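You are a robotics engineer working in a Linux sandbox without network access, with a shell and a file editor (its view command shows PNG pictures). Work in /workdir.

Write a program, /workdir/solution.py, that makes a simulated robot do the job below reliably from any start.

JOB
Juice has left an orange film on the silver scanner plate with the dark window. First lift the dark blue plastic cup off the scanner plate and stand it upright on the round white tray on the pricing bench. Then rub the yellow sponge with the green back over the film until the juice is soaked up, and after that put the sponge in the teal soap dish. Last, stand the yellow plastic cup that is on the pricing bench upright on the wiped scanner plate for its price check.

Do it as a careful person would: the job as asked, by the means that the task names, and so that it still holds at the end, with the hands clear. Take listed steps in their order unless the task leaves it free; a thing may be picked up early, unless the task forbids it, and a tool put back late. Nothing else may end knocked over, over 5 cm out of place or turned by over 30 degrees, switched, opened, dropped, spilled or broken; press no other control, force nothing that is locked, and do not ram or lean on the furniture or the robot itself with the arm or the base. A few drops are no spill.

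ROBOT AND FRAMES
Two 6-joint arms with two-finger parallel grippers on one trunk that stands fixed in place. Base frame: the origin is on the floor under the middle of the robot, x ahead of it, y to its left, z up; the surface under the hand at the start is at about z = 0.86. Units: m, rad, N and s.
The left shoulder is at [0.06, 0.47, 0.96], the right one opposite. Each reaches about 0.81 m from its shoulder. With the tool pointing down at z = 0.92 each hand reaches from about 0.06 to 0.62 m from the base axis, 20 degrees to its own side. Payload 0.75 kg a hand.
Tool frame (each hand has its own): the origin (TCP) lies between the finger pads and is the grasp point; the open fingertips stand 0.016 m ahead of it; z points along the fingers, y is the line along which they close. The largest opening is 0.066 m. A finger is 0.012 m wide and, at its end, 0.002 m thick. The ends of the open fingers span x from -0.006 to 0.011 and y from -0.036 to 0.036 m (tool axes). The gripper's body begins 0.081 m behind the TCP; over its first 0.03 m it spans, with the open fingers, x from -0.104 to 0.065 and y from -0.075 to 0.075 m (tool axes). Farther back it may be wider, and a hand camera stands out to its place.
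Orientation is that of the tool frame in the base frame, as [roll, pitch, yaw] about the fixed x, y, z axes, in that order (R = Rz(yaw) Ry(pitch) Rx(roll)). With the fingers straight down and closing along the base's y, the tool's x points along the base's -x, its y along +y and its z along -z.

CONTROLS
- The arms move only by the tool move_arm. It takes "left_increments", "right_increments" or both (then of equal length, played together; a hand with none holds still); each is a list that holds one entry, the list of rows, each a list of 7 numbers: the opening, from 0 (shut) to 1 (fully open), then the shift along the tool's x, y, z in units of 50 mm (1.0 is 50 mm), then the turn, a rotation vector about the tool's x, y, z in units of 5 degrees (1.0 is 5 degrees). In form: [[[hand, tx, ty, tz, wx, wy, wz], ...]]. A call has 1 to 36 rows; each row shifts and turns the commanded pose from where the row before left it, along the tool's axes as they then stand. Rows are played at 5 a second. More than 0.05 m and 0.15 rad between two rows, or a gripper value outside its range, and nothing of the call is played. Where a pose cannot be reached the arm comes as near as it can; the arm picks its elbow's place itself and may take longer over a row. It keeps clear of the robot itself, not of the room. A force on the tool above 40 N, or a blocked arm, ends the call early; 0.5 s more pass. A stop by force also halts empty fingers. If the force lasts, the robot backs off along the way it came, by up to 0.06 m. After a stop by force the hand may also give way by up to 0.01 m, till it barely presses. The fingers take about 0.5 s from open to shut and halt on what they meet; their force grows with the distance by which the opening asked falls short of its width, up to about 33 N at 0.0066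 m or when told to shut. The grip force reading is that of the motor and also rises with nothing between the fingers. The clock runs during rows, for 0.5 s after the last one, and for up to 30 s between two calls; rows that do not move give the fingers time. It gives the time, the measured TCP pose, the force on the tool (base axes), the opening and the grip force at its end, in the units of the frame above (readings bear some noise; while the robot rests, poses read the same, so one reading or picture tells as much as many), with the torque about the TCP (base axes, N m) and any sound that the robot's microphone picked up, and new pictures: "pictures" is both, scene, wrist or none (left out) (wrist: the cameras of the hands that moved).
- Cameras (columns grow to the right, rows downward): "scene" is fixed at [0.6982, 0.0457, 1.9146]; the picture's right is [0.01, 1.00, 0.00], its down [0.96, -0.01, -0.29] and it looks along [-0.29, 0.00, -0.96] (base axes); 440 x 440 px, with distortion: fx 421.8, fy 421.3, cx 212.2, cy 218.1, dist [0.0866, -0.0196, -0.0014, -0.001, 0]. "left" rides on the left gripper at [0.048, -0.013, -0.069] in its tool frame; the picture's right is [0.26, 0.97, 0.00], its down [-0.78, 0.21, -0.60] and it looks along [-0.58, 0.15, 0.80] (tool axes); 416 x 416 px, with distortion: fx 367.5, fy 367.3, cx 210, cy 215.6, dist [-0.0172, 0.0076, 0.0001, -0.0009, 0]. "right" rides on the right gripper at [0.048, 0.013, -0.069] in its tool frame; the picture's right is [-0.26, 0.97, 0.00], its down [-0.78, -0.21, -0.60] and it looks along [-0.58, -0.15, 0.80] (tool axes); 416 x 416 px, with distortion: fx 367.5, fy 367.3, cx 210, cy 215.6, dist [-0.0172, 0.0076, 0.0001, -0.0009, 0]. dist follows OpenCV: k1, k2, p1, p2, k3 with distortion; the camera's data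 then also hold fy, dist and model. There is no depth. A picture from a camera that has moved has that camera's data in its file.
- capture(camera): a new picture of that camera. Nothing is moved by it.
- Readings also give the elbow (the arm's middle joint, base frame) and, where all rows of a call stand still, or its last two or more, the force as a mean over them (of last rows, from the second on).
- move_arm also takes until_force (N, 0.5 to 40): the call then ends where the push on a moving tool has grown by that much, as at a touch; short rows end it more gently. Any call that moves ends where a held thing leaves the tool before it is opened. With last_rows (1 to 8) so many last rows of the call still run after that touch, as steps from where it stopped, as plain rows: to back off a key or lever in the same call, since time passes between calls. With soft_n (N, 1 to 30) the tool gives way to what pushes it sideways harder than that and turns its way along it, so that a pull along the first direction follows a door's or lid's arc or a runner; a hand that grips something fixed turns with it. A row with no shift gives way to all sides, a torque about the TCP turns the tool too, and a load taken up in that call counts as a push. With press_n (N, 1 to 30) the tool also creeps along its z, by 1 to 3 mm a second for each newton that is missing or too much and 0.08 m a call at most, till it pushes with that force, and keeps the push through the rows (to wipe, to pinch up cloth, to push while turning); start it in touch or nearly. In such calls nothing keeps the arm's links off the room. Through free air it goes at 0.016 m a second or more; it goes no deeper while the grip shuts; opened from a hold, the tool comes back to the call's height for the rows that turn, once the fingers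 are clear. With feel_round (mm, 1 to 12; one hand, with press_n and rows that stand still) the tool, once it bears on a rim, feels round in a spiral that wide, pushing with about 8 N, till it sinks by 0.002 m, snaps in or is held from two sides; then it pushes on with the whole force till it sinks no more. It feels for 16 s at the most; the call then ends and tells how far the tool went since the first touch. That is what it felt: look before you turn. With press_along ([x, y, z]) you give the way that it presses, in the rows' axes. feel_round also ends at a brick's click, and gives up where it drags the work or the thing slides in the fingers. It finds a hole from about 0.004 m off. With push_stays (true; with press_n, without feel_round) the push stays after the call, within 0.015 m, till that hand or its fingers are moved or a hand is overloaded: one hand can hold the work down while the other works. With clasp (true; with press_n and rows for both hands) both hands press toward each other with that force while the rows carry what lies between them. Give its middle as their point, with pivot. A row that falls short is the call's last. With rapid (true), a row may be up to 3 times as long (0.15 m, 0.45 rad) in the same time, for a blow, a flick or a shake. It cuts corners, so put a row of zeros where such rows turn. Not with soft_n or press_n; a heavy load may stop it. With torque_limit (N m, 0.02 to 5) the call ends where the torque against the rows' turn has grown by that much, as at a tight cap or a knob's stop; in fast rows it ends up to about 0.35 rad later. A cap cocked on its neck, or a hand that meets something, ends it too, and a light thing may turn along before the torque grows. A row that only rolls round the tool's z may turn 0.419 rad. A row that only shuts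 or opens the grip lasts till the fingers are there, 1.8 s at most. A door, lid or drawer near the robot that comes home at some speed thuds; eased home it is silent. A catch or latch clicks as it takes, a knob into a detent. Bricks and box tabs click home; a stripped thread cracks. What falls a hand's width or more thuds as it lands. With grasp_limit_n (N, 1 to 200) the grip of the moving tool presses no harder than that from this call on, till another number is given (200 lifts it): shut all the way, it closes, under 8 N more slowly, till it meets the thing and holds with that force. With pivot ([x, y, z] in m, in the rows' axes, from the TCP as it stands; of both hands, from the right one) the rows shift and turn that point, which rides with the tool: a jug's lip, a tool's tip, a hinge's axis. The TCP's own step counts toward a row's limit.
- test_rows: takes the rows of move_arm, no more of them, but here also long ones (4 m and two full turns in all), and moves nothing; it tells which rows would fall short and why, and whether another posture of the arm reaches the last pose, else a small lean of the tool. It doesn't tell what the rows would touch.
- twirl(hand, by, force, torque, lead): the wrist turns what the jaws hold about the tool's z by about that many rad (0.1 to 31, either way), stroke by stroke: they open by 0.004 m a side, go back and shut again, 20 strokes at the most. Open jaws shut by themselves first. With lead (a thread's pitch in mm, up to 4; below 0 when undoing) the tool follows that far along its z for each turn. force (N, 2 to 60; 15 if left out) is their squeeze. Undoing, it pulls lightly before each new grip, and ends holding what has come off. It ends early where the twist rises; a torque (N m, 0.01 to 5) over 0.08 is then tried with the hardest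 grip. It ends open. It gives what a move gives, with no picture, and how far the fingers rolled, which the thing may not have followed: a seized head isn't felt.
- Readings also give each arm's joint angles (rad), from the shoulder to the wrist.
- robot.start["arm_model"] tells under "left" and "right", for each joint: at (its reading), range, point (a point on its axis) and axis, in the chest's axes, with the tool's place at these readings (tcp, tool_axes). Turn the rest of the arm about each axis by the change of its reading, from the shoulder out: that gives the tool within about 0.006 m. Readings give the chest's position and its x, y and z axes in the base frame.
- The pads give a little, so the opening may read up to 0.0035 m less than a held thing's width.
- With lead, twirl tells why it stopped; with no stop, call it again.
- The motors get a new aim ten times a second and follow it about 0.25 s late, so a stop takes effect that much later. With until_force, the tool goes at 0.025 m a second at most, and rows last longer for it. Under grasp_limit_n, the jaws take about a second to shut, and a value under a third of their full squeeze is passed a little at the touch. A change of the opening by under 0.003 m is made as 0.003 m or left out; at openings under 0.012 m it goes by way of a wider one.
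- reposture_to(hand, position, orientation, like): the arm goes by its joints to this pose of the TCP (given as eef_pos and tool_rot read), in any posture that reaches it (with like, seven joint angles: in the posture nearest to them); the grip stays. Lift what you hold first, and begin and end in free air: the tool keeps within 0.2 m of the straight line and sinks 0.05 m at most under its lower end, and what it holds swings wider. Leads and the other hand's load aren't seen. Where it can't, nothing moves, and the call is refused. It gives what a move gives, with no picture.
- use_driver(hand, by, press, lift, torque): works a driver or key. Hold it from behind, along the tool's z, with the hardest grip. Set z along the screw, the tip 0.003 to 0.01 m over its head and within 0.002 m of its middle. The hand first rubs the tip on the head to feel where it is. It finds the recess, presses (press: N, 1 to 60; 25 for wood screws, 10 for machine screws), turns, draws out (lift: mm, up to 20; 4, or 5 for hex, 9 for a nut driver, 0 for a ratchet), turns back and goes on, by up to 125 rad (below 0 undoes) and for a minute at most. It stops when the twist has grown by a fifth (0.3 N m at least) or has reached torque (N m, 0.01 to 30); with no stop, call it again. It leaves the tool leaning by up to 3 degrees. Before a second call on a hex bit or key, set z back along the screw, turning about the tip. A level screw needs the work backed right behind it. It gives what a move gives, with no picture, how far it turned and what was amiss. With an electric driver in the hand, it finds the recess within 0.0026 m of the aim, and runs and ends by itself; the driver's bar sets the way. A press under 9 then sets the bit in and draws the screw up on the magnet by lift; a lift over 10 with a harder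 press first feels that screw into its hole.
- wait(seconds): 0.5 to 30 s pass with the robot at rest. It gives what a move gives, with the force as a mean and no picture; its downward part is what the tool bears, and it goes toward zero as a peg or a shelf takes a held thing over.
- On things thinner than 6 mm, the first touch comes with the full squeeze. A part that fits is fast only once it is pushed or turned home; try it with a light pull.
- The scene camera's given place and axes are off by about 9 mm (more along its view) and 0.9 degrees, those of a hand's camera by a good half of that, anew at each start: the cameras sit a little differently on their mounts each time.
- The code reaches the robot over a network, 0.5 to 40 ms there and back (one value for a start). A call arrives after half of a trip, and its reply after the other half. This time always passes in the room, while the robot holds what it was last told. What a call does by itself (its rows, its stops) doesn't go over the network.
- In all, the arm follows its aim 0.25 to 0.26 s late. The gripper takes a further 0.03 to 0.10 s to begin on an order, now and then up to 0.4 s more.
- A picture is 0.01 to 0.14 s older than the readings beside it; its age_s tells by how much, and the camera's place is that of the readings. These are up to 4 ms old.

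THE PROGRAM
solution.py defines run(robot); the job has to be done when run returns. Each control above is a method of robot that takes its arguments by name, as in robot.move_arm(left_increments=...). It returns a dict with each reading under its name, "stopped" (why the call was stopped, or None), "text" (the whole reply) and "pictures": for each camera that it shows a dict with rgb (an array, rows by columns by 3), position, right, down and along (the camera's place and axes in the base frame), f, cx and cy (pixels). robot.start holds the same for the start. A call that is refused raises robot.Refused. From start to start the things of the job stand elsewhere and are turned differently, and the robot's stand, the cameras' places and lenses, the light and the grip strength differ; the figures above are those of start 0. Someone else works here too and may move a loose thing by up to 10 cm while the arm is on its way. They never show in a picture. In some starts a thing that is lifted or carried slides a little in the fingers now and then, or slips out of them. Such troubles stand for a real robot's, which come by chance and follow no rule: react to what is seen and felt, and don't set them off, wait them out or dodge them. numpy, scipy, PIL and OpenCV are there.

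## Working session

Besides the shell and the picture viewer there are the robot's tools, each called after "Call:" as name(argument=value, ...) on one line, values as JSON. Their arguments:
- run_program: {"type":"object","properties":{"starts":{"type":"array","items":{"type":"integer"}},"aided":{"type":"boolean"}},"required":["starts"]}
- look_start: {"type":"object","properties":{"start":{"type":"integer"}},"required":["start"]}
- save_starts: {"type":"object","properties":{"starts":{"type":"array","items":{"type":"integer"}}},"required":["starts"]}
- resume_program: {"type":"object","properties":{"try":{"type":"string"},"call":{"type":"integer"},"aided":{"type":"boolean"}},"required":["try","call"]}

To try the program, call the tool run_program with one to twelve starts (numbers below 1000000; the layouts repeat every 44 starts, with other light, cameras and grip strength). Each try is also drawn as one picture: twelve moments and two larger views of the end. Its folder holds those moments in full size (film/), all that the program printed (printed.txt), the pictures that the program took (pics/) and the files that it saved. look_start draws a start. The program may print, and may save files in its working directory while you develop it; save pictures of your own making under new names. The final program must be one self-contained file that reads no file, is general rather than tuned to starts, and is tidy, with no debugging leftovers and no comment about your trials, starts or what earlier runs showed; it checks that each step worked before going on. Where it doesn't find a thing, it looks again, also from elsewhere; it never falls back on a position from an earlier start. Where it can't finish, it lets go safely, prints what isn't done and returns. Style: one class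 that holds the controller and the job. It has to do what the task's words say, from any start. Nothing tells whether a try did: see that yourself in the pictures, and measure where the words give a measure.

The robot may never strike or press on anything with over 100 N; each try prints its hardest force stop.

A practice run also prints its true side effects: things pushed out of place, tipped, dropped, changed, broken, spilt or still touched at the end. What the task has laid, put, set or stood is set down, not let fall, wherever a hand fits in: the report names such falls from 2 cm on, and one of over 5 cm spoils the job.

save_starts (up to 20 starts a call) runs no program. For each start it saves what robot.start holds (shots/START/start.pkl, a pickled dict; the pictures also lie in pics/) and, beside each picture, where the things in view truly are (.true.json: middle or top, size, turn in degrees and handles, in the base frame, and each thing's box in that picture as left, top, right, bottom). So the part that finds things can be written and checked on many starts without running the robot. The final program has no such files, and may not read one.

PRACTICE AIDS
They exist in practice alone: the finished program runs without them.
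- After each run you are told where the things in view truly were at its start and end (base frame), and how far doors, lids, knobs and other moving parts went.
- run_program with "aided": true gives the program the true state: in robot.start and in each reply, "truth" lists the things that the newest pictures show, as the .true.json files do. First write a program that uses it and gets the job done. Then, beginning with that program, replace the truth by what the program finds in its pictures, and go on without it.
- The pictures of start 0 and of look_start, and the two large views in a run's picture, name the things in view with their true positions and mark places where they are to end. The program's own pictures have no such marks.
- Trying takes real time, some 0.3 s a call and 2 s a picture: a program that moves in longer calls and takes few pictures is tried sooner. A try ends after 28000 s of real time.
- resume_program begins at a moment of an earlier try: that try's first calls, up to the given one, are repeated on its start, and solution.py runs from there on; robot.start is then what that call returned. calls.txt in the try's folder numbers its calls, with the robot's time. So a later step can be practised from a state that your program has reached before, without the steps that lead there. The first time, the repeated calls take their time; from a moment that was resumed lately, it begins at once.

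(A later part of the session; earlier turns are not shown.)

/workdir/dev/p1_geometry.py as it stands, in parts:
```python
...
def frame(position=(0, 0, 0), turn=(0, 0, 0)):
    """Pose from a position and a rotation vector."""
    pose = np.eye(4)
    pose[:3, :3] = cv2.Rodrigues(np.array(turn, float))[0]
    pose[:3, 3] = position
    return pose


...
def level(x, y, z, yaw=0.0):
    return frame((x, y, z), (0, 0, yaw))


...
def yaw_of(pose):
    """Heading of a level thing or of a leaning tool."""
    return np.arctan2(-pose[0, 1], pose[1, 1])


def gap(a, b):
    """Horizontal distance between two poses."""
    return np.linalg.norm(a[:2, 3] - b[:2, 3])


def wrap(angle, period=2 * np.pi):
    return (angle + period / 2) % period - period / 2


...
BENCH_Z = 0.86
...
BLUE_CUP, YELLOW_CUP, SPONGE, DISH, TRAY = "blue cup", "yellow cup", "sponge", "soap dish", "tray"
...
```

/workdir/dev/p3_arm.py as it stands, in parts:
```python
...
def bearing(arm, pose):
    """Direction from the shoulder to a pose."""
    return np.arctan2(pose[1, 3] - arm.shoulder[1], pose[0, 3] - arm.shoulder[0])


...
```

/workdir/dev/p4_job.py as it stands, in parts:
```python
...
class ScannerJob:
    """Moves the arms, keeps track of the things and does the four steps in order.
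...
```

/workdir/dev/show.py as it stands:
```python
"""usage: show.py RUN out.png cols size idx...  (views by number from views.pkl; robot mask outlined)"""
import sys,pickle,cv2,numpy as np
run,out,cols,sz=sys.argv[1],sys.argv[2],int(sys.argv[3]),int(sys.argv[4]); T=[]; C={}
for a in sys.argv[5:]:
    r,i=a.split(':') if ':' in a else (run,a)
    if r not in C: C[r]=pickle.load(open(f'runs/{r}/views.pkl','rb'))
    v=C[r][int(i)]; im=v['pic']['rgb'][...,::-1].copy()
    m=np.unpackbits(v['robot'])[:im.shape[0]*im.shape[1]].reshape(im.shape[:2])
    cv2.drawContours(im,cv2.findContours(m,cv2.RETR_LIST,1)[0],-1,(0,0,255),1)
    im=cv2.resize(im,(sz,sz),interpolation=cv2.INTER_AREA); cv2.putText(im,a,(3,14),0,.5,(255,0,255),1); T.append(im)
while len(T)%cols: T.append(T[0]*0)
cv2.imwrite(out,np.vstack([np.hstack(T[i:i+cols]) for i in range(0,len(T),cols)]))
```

```bash
cd /workdir; sed -n '/plan/,$p' runs/006_start0/log.txt | grep -v ' find ' | cut -c1-170 | head -130
```

```text
      plan [3.39 left 45 1 0]
39 118s follow l 45 (549 159 1018 y-36) e[-0.1 0.0 2.9] r0.3 F[3 0 8] w66.0/0
40 118s view #12 left 
41 120s follow l 5 (587 132 1001 y-35) e[-2.1 -0.6 -1.5] r0.2 F[-20 14 -5] w36.1/0
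42 120s view #13 left 
43 121s follow l 4 (588 130 957 y-36) e[0.5 -1.7 0.2] r0.3 F[5 -2 7] w36.1/0
44 121s view #14 left 
45 123s open l 0.0 (588 131 953 y-36) e[-0.4 -1.1 -4.5] r0.5 F[-8 3 1] w8.3/22
46 123s view #15 left pl(562 104 913 t2)
47 125s follow l 3 (587 131 982 y-36) e[-1.0 -1.3 -5.1] r1.0 F[-2 0 -11] w8.0/22
48 125s view #16 left pl(561 104 942 t3)
50 134s follow l 39 (358 -144 1006 y-47) e[2.0 1.8 -3.2] r0.9 F[-11 30 -8] w8.0/22
51 134s view #17 left pl(325 -165 965 t3)
52 134s view #18 scene 
53 137s follow l 9 (357 -147 956 y-47) e[3.8 0.8 9.8] r1.4 F[6 -20 16] w8.0/22
54 137s view #19 left pl(325 -167 915 t3) ro(331 -191 876 t0)
56 139s open l 0.45 (357 -146 956 y-48) e[-0.5 0.7 0.2] r0.5 F[-8 21 -5] w29.9/0
57 140s follow l 5 (359 -146 1001 y-47) e[1.2 2.3 -5.2] r1.0 F[-1 4 -10] w29.9/0
58 140s view #20 left pl(323 -170 913 t0)
61 157s follow l 74 (222 674 1067 y51) e[0.2 0.1 -3.4] r1.3 F[10 10 5] w66.0/0
62 157s view #21 scene 
62 157s survey bl(325 -167 866 y4) ye(583 360 860 y-6) sp(285 181 860 y84) so(318 338 860 y22) tr(338 -185 860 y-0)
64 168s follow l 47 (494 200 1051 y-27) e[1.2 1.1 1.0] r0.2 F[-24 15 -12] w66.0/0
66 169s view #22 left 
66 169s film 786 [-0.087, -0.021, 0.0] [-0.033, 0.055, 0.0]
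      plan [0.996 left 25 0.245 0.301 0.0662]
67 175s follow l 26 (290 221 962 y-97) e[1.3 -0.0 2.2] r0.8 F[2 -1 8] w66.0/0
68 175s view #23 left 
69 177s follow l 4 (286 188 939 y-96) e[0.4 0.4 -0.1] r0.6 F[-9 10 -1] w66.0/0
70 178s follow l 3 (287 187 926 y-97) e[1.8 2.0 1.8] r0.5 F[2 -1 8] w66.0/0
71 178s view #24 left 
72 179s follow l 1 (287 186 922 y-96) e[1.1 1.8 2.3] r0.7 F[3 0 8] w66.0/0
73 180s settle l 0 (284 188 919 y-96) e[-0.5 -1.2 -1.0] r0.2 F[3 -2 7] w66.0/0
74 181s settle l 0 (283 189 918 y-96) e[-1.3 -1.8 -1.6] r0.6 F[-8 7 -1] w66.0/0
75 182s settle l 0 (287 186 920 y-96) e[0.9 1.8 0.7] r0.4 F[-8 8 0] w66.0/0
76 183s settle l 0 (286 187 920 y-96) e[0.7 1.0 0.6] r0.2 F[0 0 -2] w66.0/0
77 183s view #25 left 
78 185s follow l 6 (285 186 896 y-96) e[1.2 0.3 2.2] r0.3 F[2 -1 10] w66.0/0
79 185s view #26 left sp(281 178 878 top898)
80 189s open l 0.0 (287 186 896 y-96) e[1.5 2.3 2.8] r0.9 F[0 2 9] w15.6/13
81 189s view #27 left sp(280 179 877 top898)
82 190s follow l 3 (284 188 922 y-97) e[-0.3 -0.7 -1.2] r0.6 F[-3 1 -9] w13.1/15
83 190s view #28 left sp(278 179 896 top924)
85 199s follow l 36 (584 144 918 y-12) e[1.3 1.2 1.5] r0.3 F[-2 1 5] w6.9/15
86 200s follow l 5 (588 144 896 y-12) e[5.7 2.2 10.6] r1.4 F[9 -4 12] w6.9/16
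87 200s view #29 left sp(589 121 878 top896)
88 202s follow l 6 (598 203 896 y-13) e[2.5 -8.7 10.7] r1.9 F[20 -15 4] w6.9/15
89 204s follow l 6 (590 148 898 y-12) e[5.9 6.7 12.2] r1.5 F[-18 17 4] w6.9/16
90 205s follow l 2 (607 136 897 y-13) e[3.7 -1.3 11.3] r1.3 F[-25 17 4] w6.9/16
91 207s follow l 6 (622 198 897 y-13) e[4.8 -8.7 11.0] r1.8 F[23 -16 5] w6.9/16
92 209s follow l 6 (612 145 898 y-12) e[7.0 8.1 11.8] r1.6 F[-21 19 4] w6.9/16
93 209s view #30 left sp(613 123 878 top898)
94 211s follow l 4 (602 136 918 y-13) e[-0.5 -2.3 -4.2] r0.4 F[6 -4 -6] w6.9/15
96 219s follow l 37 (286 187 923 y-97) e[0.6 0.9 -0.2] r0.5 F[11 -10 -4] w6.9/16
97 219s view #31 scene sp(272 177 892 top926)
97 219s film 0
99 228s follow l 36 (583 142 916 y-13) e[0.7 -0.7 -0.5] r0.4 F[-3 2 4] w6.9/15
100 230s follow l 6 (590 143 895 y-13) e[7.2 1.5 15.4] r1.8 F[2 0 14] w6.9/16
101 230s view #32 left sp(590 121 878 top896)
102 232s follow l 6 (600 201 895 y-13) e[4.7 -10.3 15.4] r1.9 F[20 -15 7] w6.9/16
103 234s follow l 6 (593 150 895 y-12) e[8.8 9.0 15.7] r1.7 F[-17 18 6] w6.9/16
104 235s follow l 2 (608 138 895 y-13) e[4.9 0.9 14.9] r1.3 F[-24 18 7] w6.9/15
105 237s follow l 6 (622 196 896 y-13) e[5.2 -10.6 16.3] r2.3 F[21 -17 6] w6.9/16
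106 238s follow l 6 (615 145 896 y-12) e[10.2 9.7 15.9] r1.9 F[-20 20 6] w6.9/15
107 238s view #33 left sp(617 125 878 top898)
108 240s follow l 4 (606 136 919 y-13) e[2.5 -1.5 -2.8] r0.3 F[-6 4 -9] w6.9/16
110 249s follow l 37 (287 187 923 y-96) e[0.7 2.1 -0.9] r0.3 F[11 -11 -3] w6.9/16
111 249s view #34 scene sp(272 177 892 top925)
111 249s film 0
113 257s follow l 36 (586 143 918 y-13) e[3.3 1.1 0.9] r0.6 F[4 -4 7] w6.9/16
114 259s follow l 7 (592 143 892 y-12) e[9.4 2.6 20.2] r2.4 F[8 -5 18] w6.9/15
115 259s view #35 left sp(591 121 877 top897)
116 261s follow l 6 (601 199 894 y-13) e[5.9 -11.8 22.5] r2.8 F[18 -16 9] w6.9/15
117 264s follow l 6 (597 152 893 y-12) e[12.2 12.4 21.4] r2.7 F[-14 17 11] w6.2/16
118 265s follow l 2 (612 140 893 y-12) e[8.0 3.6 20.8] r2.2 F[-23 17 10] w6.2/16
119 267s follow l 6 (622 193 893 y-13) e[6.1 -12.9 21.6] r2.7 F[20 -16 9] w6.4/16
120 269s follow l 6 (619 148 893 y-12) e[13.1 13.3 21.0] r2.7 F[-18 20 9] w6.2/16
121 269s view #36 left sp(619 129 878 top898)
122 271s follow l 5 (605 137 918 y-13) e[1.7 -1.1 -3.6] r0.6 F[-4 3 -9] w6.2/16
124 279s follow l 37 (288 187 923 y-96) e[-0.0 3.2 -0.7] r0.9 F[12 -10 -2] w6.2/16
125 279s view #37 scene sp(275 177 892 top927)
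125 279s film 0
127 290s follow l 46 (319 335 936 y22) e[2.0 -3.0 0.2] r0.7 F[11 -9 -2] w6.2/16
128 291s settle l 0 (317 337 937 y23) e[0.5 0.3 1.3] r0.4 F[12 -10 -2] w6.2/16
129 291s view #38 left sp(330 325 909 top939)
130 291s view #39 scene 
131 293s follow l 7 (321 337 899 y22) e[4.6 -1.8 8.1] r1.6 F[-2 2 20] w6.0/16
133 294s view #40 left sp(332 325 890 top918) so(316 332 872 t0)
134 295s open l 1.0 (327 336 903 y22) e[4.5 -3.3 4.0] r1.4 F[-4 2 4] w63.5/0
135 297s follow l 8 (323 336 947 y22) e[1.4 -1.0 -1.7] r0.3 F[2 1 -11] w66.0/0
136 297s view #41 left sp(343 299 895 top922) so(330 314 872 t0)
137 303s follow l 27 (494 197 1050 y-28) e[2.5 -1.4 0.1] r0.2 F[-23 14 -12] w66.0/0
139 304s view #42 left 
139 304s film 0
141 315s follow l 47 (223 672 1066 y51) e[0.2 -2.1 -4.0] r1.3 F[9 10 7] w66.0/0
142 315s view #43 scene 
142 315s survey bl(325 -166 866 y4) ye(583 360 860 y-6) tr(337 -187 860 y-0)
      plan [1.89 left 40 1 0]
143 322s follow l 30 (550 396 1011 y-12) e[1.4 -2.4 2.3] r0.6 F[3 1 8] w66.0/0
144 322s view #44 left pl(656 334 910 t0)
Traceback (most recent call last):
  File "solution.py", line 1051, in run
    _S['job']=ScannerJob(_R(robot)); _S['job'].run()
                                     ~~~~~~~~~~~~~^^
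  File "solution.py", line 1001, in run
    self.move_cup(YELLOW_CUP, self.plate, 0.07)
    ~~~~~~~~~~~~~^^^^^^^^^^^^^^^^^^^^^^^^^^^^^^
  File "solution.py", line 884, in move_cup
    cup = self.sight(arm, name, cup)
  File "solution.py", line 875, in sight
    raise RuntimeError(f"the {name} is no longer where it was")
RuntimeError: the yellow cup is no longer where it was
```

```bash
cd /workdir; python3 dev/show.py 006_start0 /tmp/a2.png 5 300 22 23 24 25 26 27 28 29 31 38 40 41 42 43 44
```

```text
(no output)
```

View /tmp/a2.png

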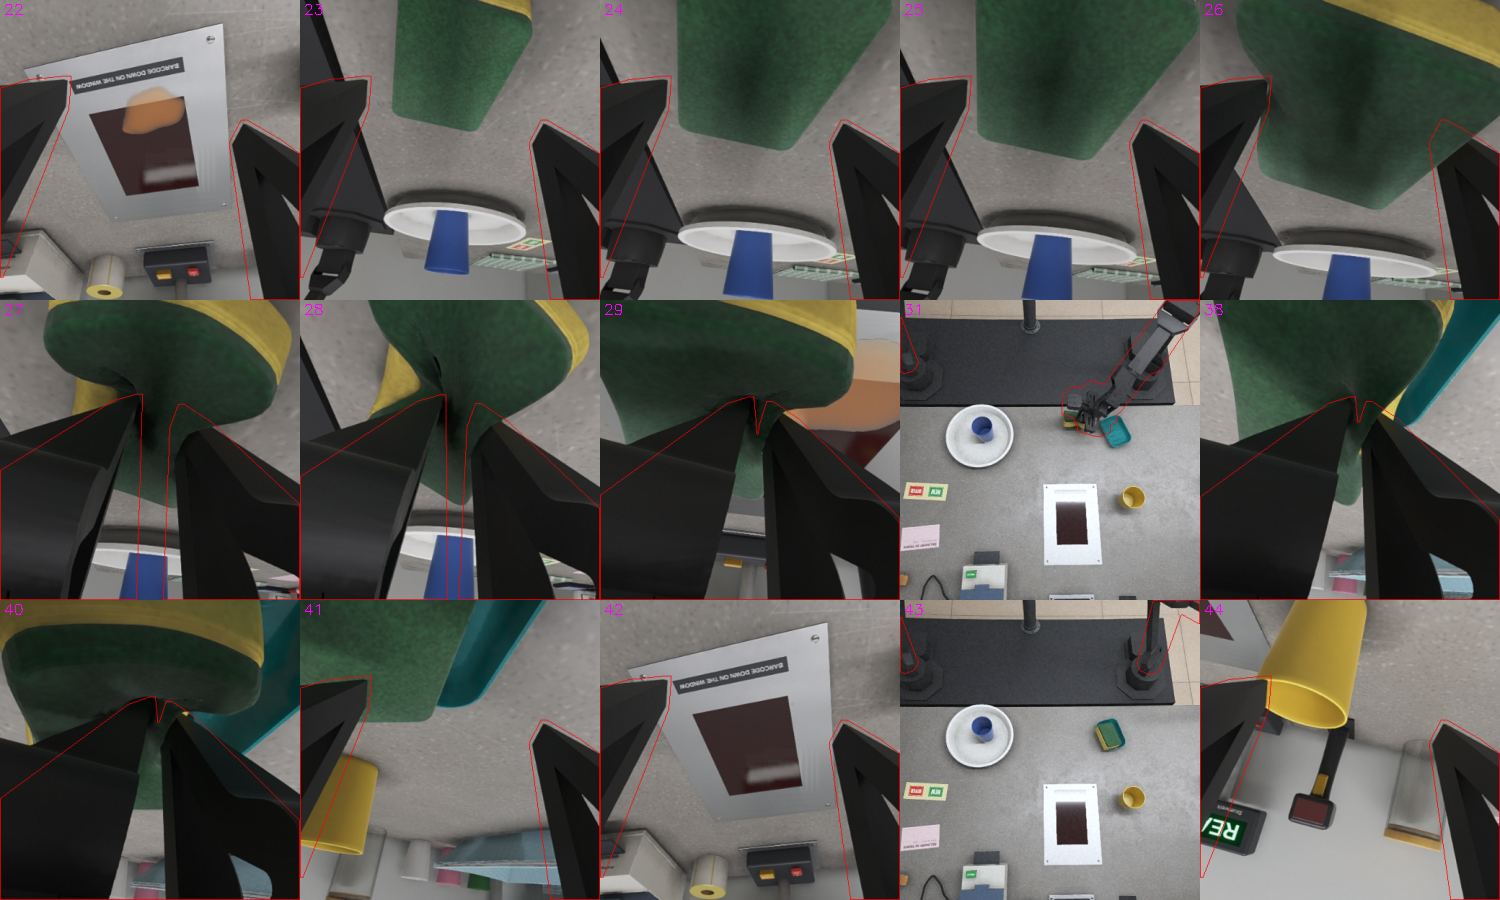

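```bash
cd /workdir; ls shots/0 shots/0/pics; python3 - <<'E'
import json,glob
t=json.load(open(glob.glob('/workdir/shots/0/pics/*scene*.true.json')[0]))
t=t['things'] if isinstance(t,dict) else t
for x in t: print({k:v for k,v in x.items() if k not in('box',)})
E
sed -n 1,30p dev/t_vis.py
```

```text
shots/0:
pics
start.pkl

shots/0/pics:
000_left.json
000_left.png
000_left.true.json
000_right.json
000_right.png
000_right.true.json
000_scene.json
000_scene.png
000_scene.true.json
{'name': 'plastic cup', 'centre': [0.564, 0.103, 0.912], 'size': [0.074, 0.072, 0.1], 'yaw': -119.0, 'tilt': 0, 'foot_top_z': [0.862, 0.962]}
{'name': 'round tray', 'centre': [0.331, -0.19, 0.876], 'size': [0.254, 0.254, 0.032], 'yaw': -7.0, 'tilt': 0, 'foot_top_z': [0.86, 0.892]}
{'name': 'sponge', 'centre': [0.283, 0.178, 0.876], 'corners': [[0.318, 0.219, 0.863], [0.259, 0.226, 0.877], [0.248, 0.137, 0.889], [0.307, 0.13, 0.863]], 'top_z': 0.892}
{'name': 'soap dish', 'centre': [0.316, 0.335, 0.872], 'size': [0.125, 0.09, 0.024], 'yaw': -158.0, 'tilt': 0, 'foot_top_z': [0.86, 0.884]}
{'name': 'plastic cup', 'centre': [0.583, 0.353, 0.91], 'size': [0.074, 0.072, 0.1], 'yaw': 96.0, 'tilt': 0, 'foot_top_z': [0.86, 0.96]}
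{'name': 'scanner plate', 'top': [0.66, 0.15, 0.862], 'size': [0.2, 0.28], 'yaw': -90.0}
import pickle,json,time,sys
last=[None]
def dbg(*a): last[0]=a
exec(open('dev/p1_geometry.py').read()+open('dev/p2_vision.py').read())
np.set_printoptions(precision=1,suppress=True,linewidth=200)
def truths(T):
    c=[t for t in T if t['name']=='plastic cup']; g=lambda n:[t for t in T if t['name']==n][0]
    k=np.array(g('sponge')['corners'])[:,:2]; d=max([k[0]-k[1],k[0]-k[3]],key=np.linalg.norm)
    return {BLUE_CUP:(c[0]['centre'],0),YELLOW_CUP:(c[1]['centre'],0),SPONGE:(g('sponge')['centre'],np.arctan2(d[1],d[0])),DISH:(g('soap dish')['centre'],np.radians(g('soap dish')['yaw'])),TRAY:(g('round tray')['centre'],0)},g('scanner plate')['top']
if __name__=='__main__':
  for i in range(40):
    st=pickle.load(open(f'shots/{i}/start.pkl','rb')); T,pl=truths(json.load(open(f'shots/{i}/pics/000_scene.true.json'))['things'])
    p=st['pictures']['scene']; t0=time.time()
    v=make_view(p,camera_pose(p),measure_bench_colour(p))
    P=scan_bench(v,PLATE_MARKS[::3],PLATE_Z,np.radians(np.arange(-90,90,5)))
    m=match_plate(v,P); o=f'{i} pl {(P[:2,3]-pl[:2])*1e3} {np.degrees(yaw_of(P)):.0f} {m and round(m.share,2)}'
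    sp=np.array([.006,.006,.01,.01,.01,.01])
    x=least_squares(lambda c:np.r_[edge_errors(m,np.linalg.inv(nudged(v.pose,c))@level(*pl))/1.5,c/sp],np.zeros(6)).x
    v.pose=nudged(v.pose,x)
    for n,(c,y) in T.items():
        q=find_thing(v,n); o+=f' |{n[:2]} '+('None' if q is None else f'{(q[:2,3]-c[:2])*1e3}')
        if q is not None and n in(SPONGE,DISH): o+=f' {np.degrees(wrap(yaw_of(q)-y,np.pi)):.0f}d'
        if n!=TRAY: o+=f' {max(last[0][2],default=0):.2f}'
    for h in('left','right'):
        p=st['pictures'][h]; v=make_view(p,camera_pose(p),measure_bench_colour(p))
        tool=frame(st[h+'_eef_pos'],Rotation.from_euler('xyz',st[h+'_tool_rot']).as_rotvec())
        m=match_fingers(v,np.linalg.inv(tool)@v.pose); o+=f' f{m and round(m.share,2)}'
    print(o.replace('  ',' ').replace('[ ','['),'%.0fs'%(time.time()-t0))
```

```bash
cd /workdir; cat > dev/lay.py <<'E'
import pickle,json,time,sys
exec(''.join(open('/workdir/dev/'+f).read() for f in ('p1_geometry.py','p2_vision.py','p3_arm.py','p4_job.py')))
CAND=[]
def dbg(*a):
    if a[0]=='cand': CAND.append(a[1:])
np.set_printoptions(precision=2,suppress=True,linewidth=200)
def truths(T):
    c=[t for t in T if t['name']=='plastic cup']; g=lambda n:[t for t in T if t['name']==n][0]
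    k=np.array(g('sponge')['corners'])[:,:2]; d=max([k[0]-k[1],k[0]-k[3]],key=np.linalg.norm)
    L=lambda p,y=0:level(*p[:2],BENCH_Z,y)
    return {BLUE_CUP:L(c[0]['centre']),YELLOW_CUP:L(c[1]['centre']),SPONGE:L(g('sponge')['centre'],np.arctan2(d[1],d[0])),DISH:L(g('soap dish')['centre'],np.radians(g('soap dish')['yaw'])),TRAY:L(g('round tray')['centre'])},level(*g('scanner plate')['top'])
def job(i):
    st=pickle.load(open(f'/workdir/shots/{i}/start.pkl','rb'))
    j=ScannerJob(SimpleNamespace(start=st,Refused=KeyError)); j.things,j.plate=truths(json.load(open(f'/workdir/shots/{i}/pics/000_scene.true.json'))['things']); return j
E
cat > /tmp/r.py <<'E'
exec(open('dev/lay.py').read())
for i in range(40):
    j=job(i); T=dict(j.things); T['film']=j.plate@frame((-.06,.015,0)); T['pl']=j.plate; o='%2d'%i
    for n in (BLUE_CUP,TRAY,SPONGE,'film',DISH,YELLOW_CUP,'pl'):
        o+=' %s %s'%(n[:2],'/'.join('%.0f'%(100*gap(T[n],frame(a.shoulder))) for a in j.arms))
        if n in(SPONGE,DISH): o+='@%.0f'%np.degrees(wrap(yaw_of(T[n])-bearing(j.arms[0],T[n]),np.pi))
    print(o)
E
python3 /tmp/r.py
```

```text
 0 bl 62/76 tr 71/39 sp 37/69@-44 fi 62/83 so 29/84@50 ye 54/98 pl 68/86
 1 bl 69/67 tr 81/32 sp 51/56@-68 fi 67/76 so 42/79@-65 ye 53/89 pl 73/79
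 2 bl 61/79 tr 69/41 sp 44/65@4 fi 60/87 so 34/99@-18 ye 56/111 pl 66/90
 3 bl 60/80 tr 68/39 sp 42/63@64 fi 60/87 so 37/89@73 ye 52/107 pl 66/90
 4 bl 66/71 tr 73/47 sp 49/59@-64 fi 65/80 so 36/72@-57 ye 41/85 pl 70/83
 5 bl 63/75 tr 74/36 sp 48/78@-83 fi 62/83 so 42/96@22 ye 67/101 pl 68/86
 6 bl 78/63 tr 89/35 sp 58/54@70 fi 74/69 so 61/65@-43 ye 54/83 pl 79/73
 7 bl 68/69 tr 83/51 sp 47/64@64 fi 67/76 so 33/84@-40 ye 50/91 pl 73/79
 8 bl 63/76 tr 77/34 sp 45/57@31 fi 62/83 so 33/80@-83 ye 52/93 pl 68/86
 9 bl 63/75 tr 73/54 sp 41/62@-1 fi 62/83 so 36/81@-49 ye 53/97 pl 68/86
10 bl 68/79 tr 73/47 sp 48/69@-42 fi 66/87 so 37/82@-20 ye 60/103 pl 72/90
11 bl 63/76 tr 70/40 sp 43/60@-0 fi 62/83 so 35/95@-70 ye 57/94 pl 68/86
12 bl 63/75 tr 69/43 sp 37/67@90 fi 62/83 so 32/95@39 ye 60/101 pl 68/86
13 bl 63/75 tr 68/48 sp 38/66@-68 fi 62/83 so 32/96@65 ye 50/96 pl 68/86
14 bl 69/68 tr 79/45 sp 41/63@-41 fi 68/76 so 35/89@75 ye 51/89 pl 73/79
15 bl 63/74 tr 70/47 sp 44/80@5 fi 62/83 so 31/94@34 ye 50/104 pl 68/86
16 bl 63/75 tr 69/55 sp 40/68@-68 fi 62/83 so 42/97@-84 ye 62/102 pl 68/86
17 bl 63/75 tr 69/42 sp 51/56@59 fi 62/83 so 35/80@45 ye 51/104 pl 68/86
18 bl 64/75 tr 67/45 sp 50/66@28 fi 62/83 so 34/100@39 ye 61/103 pl 68/86
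19 bl 66/71 tr 75/35 sp 43/61@-12 fi 65/80 so 48/72@-30 ye 57/105 pl 71/83
20 bl 66/73 tr 67/41 sp 48/65@-55 fi 65/80 so 34/88@-47 ye 63/92 pl 70/83
21 bl 63/75 tr 67/49 sp 36/73@51 fi 62/83 so 43/91@-68 ye 61/99 pl 68/86
22 bl 66/72 tr 68/40 sp 46/64@-64 fi 65/80 so 29/84@81 ye 44/97 pl 70/83
23 bl 77/62 tr 94/29 sp 62/54@-46 fi 74/69 so 44/64@62 ye 54/86 pl 79/73
24 bl 62/77 tr 75/37 sp 42/68@-67 fi 62/83 so 34/84@-69 ye 65/103 pl 68/86
25 bl 63/75 tr 67/40 sp 40/62@89 fi 62/83 so 40/93@-42 ye 61/105 pl 68/86
26 bl 66/73 tr 76/49 sp 55/68@-85 fi 65/80 so 39/93@85 ye 57/96 pl 70/83
27 bl 70/67 tr 77/34 sp 54/57@-67 fi 67/76 so 42/76@80 ye 53/90 pl 73/79
28 bl 62/77 tr 77/36 sp 52/71@-53 fi 62/83 so 32/93@74 ye 63/104 pl 68/86
29 bl 62/76 tr 77/34 sp 44/73@-82 fi 62/83 so 28/91@3 ye 49/99 pl 68/86
30 bl 63/77 tr 74/52 sp 50/69@-85 fi 62/83 so 40/84@57 ye 60/103 pl 68/86
31 bl 70/68 tr 74/40 sp 56/68@44 fi 67/76 so 40/86@27 ye 54/80 pl 73/79
32 bl 70/68 tr 84/35 sp 60/45@-41 fi 67/76 so 41/69@6 ye 50/87 pl 73/79
33 bl 61/80 tr 67/52 sp 34/84@50 fi 60/87 so 36/100@-14 ye 50/105 pl 66/90
34 bl 63/75 tr 68/42 sp 40/72@-31 fi 62/83 so 36/92@-8 ye 65/105 pl 68/86
35 bl 69/68 tr 76/41 sp 55/57@-45 fi 67/76 so 32/86@66 ye 56/93 pl 73/79
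36 bl 61/80 tr 70/44 sp 50/63@79 fi 60/87 so 28/93@38 ye 52/110 pl 66/90
37 bl 69/69 tr 80/33 sp 41/63@21 fi 67/76 so 47/74@48 ye 59/90 pl 73/79
38 bl 63/75 tr 71/48 sp 47/61@-43 fi 62/83 so 47/75@38 ye 55/97 pl 68/86
39 bl 62/75 tr 75/38 sp 36/71@80 fi 62/83 so 36/92@-32 ye 63/98 pl 68/86
```

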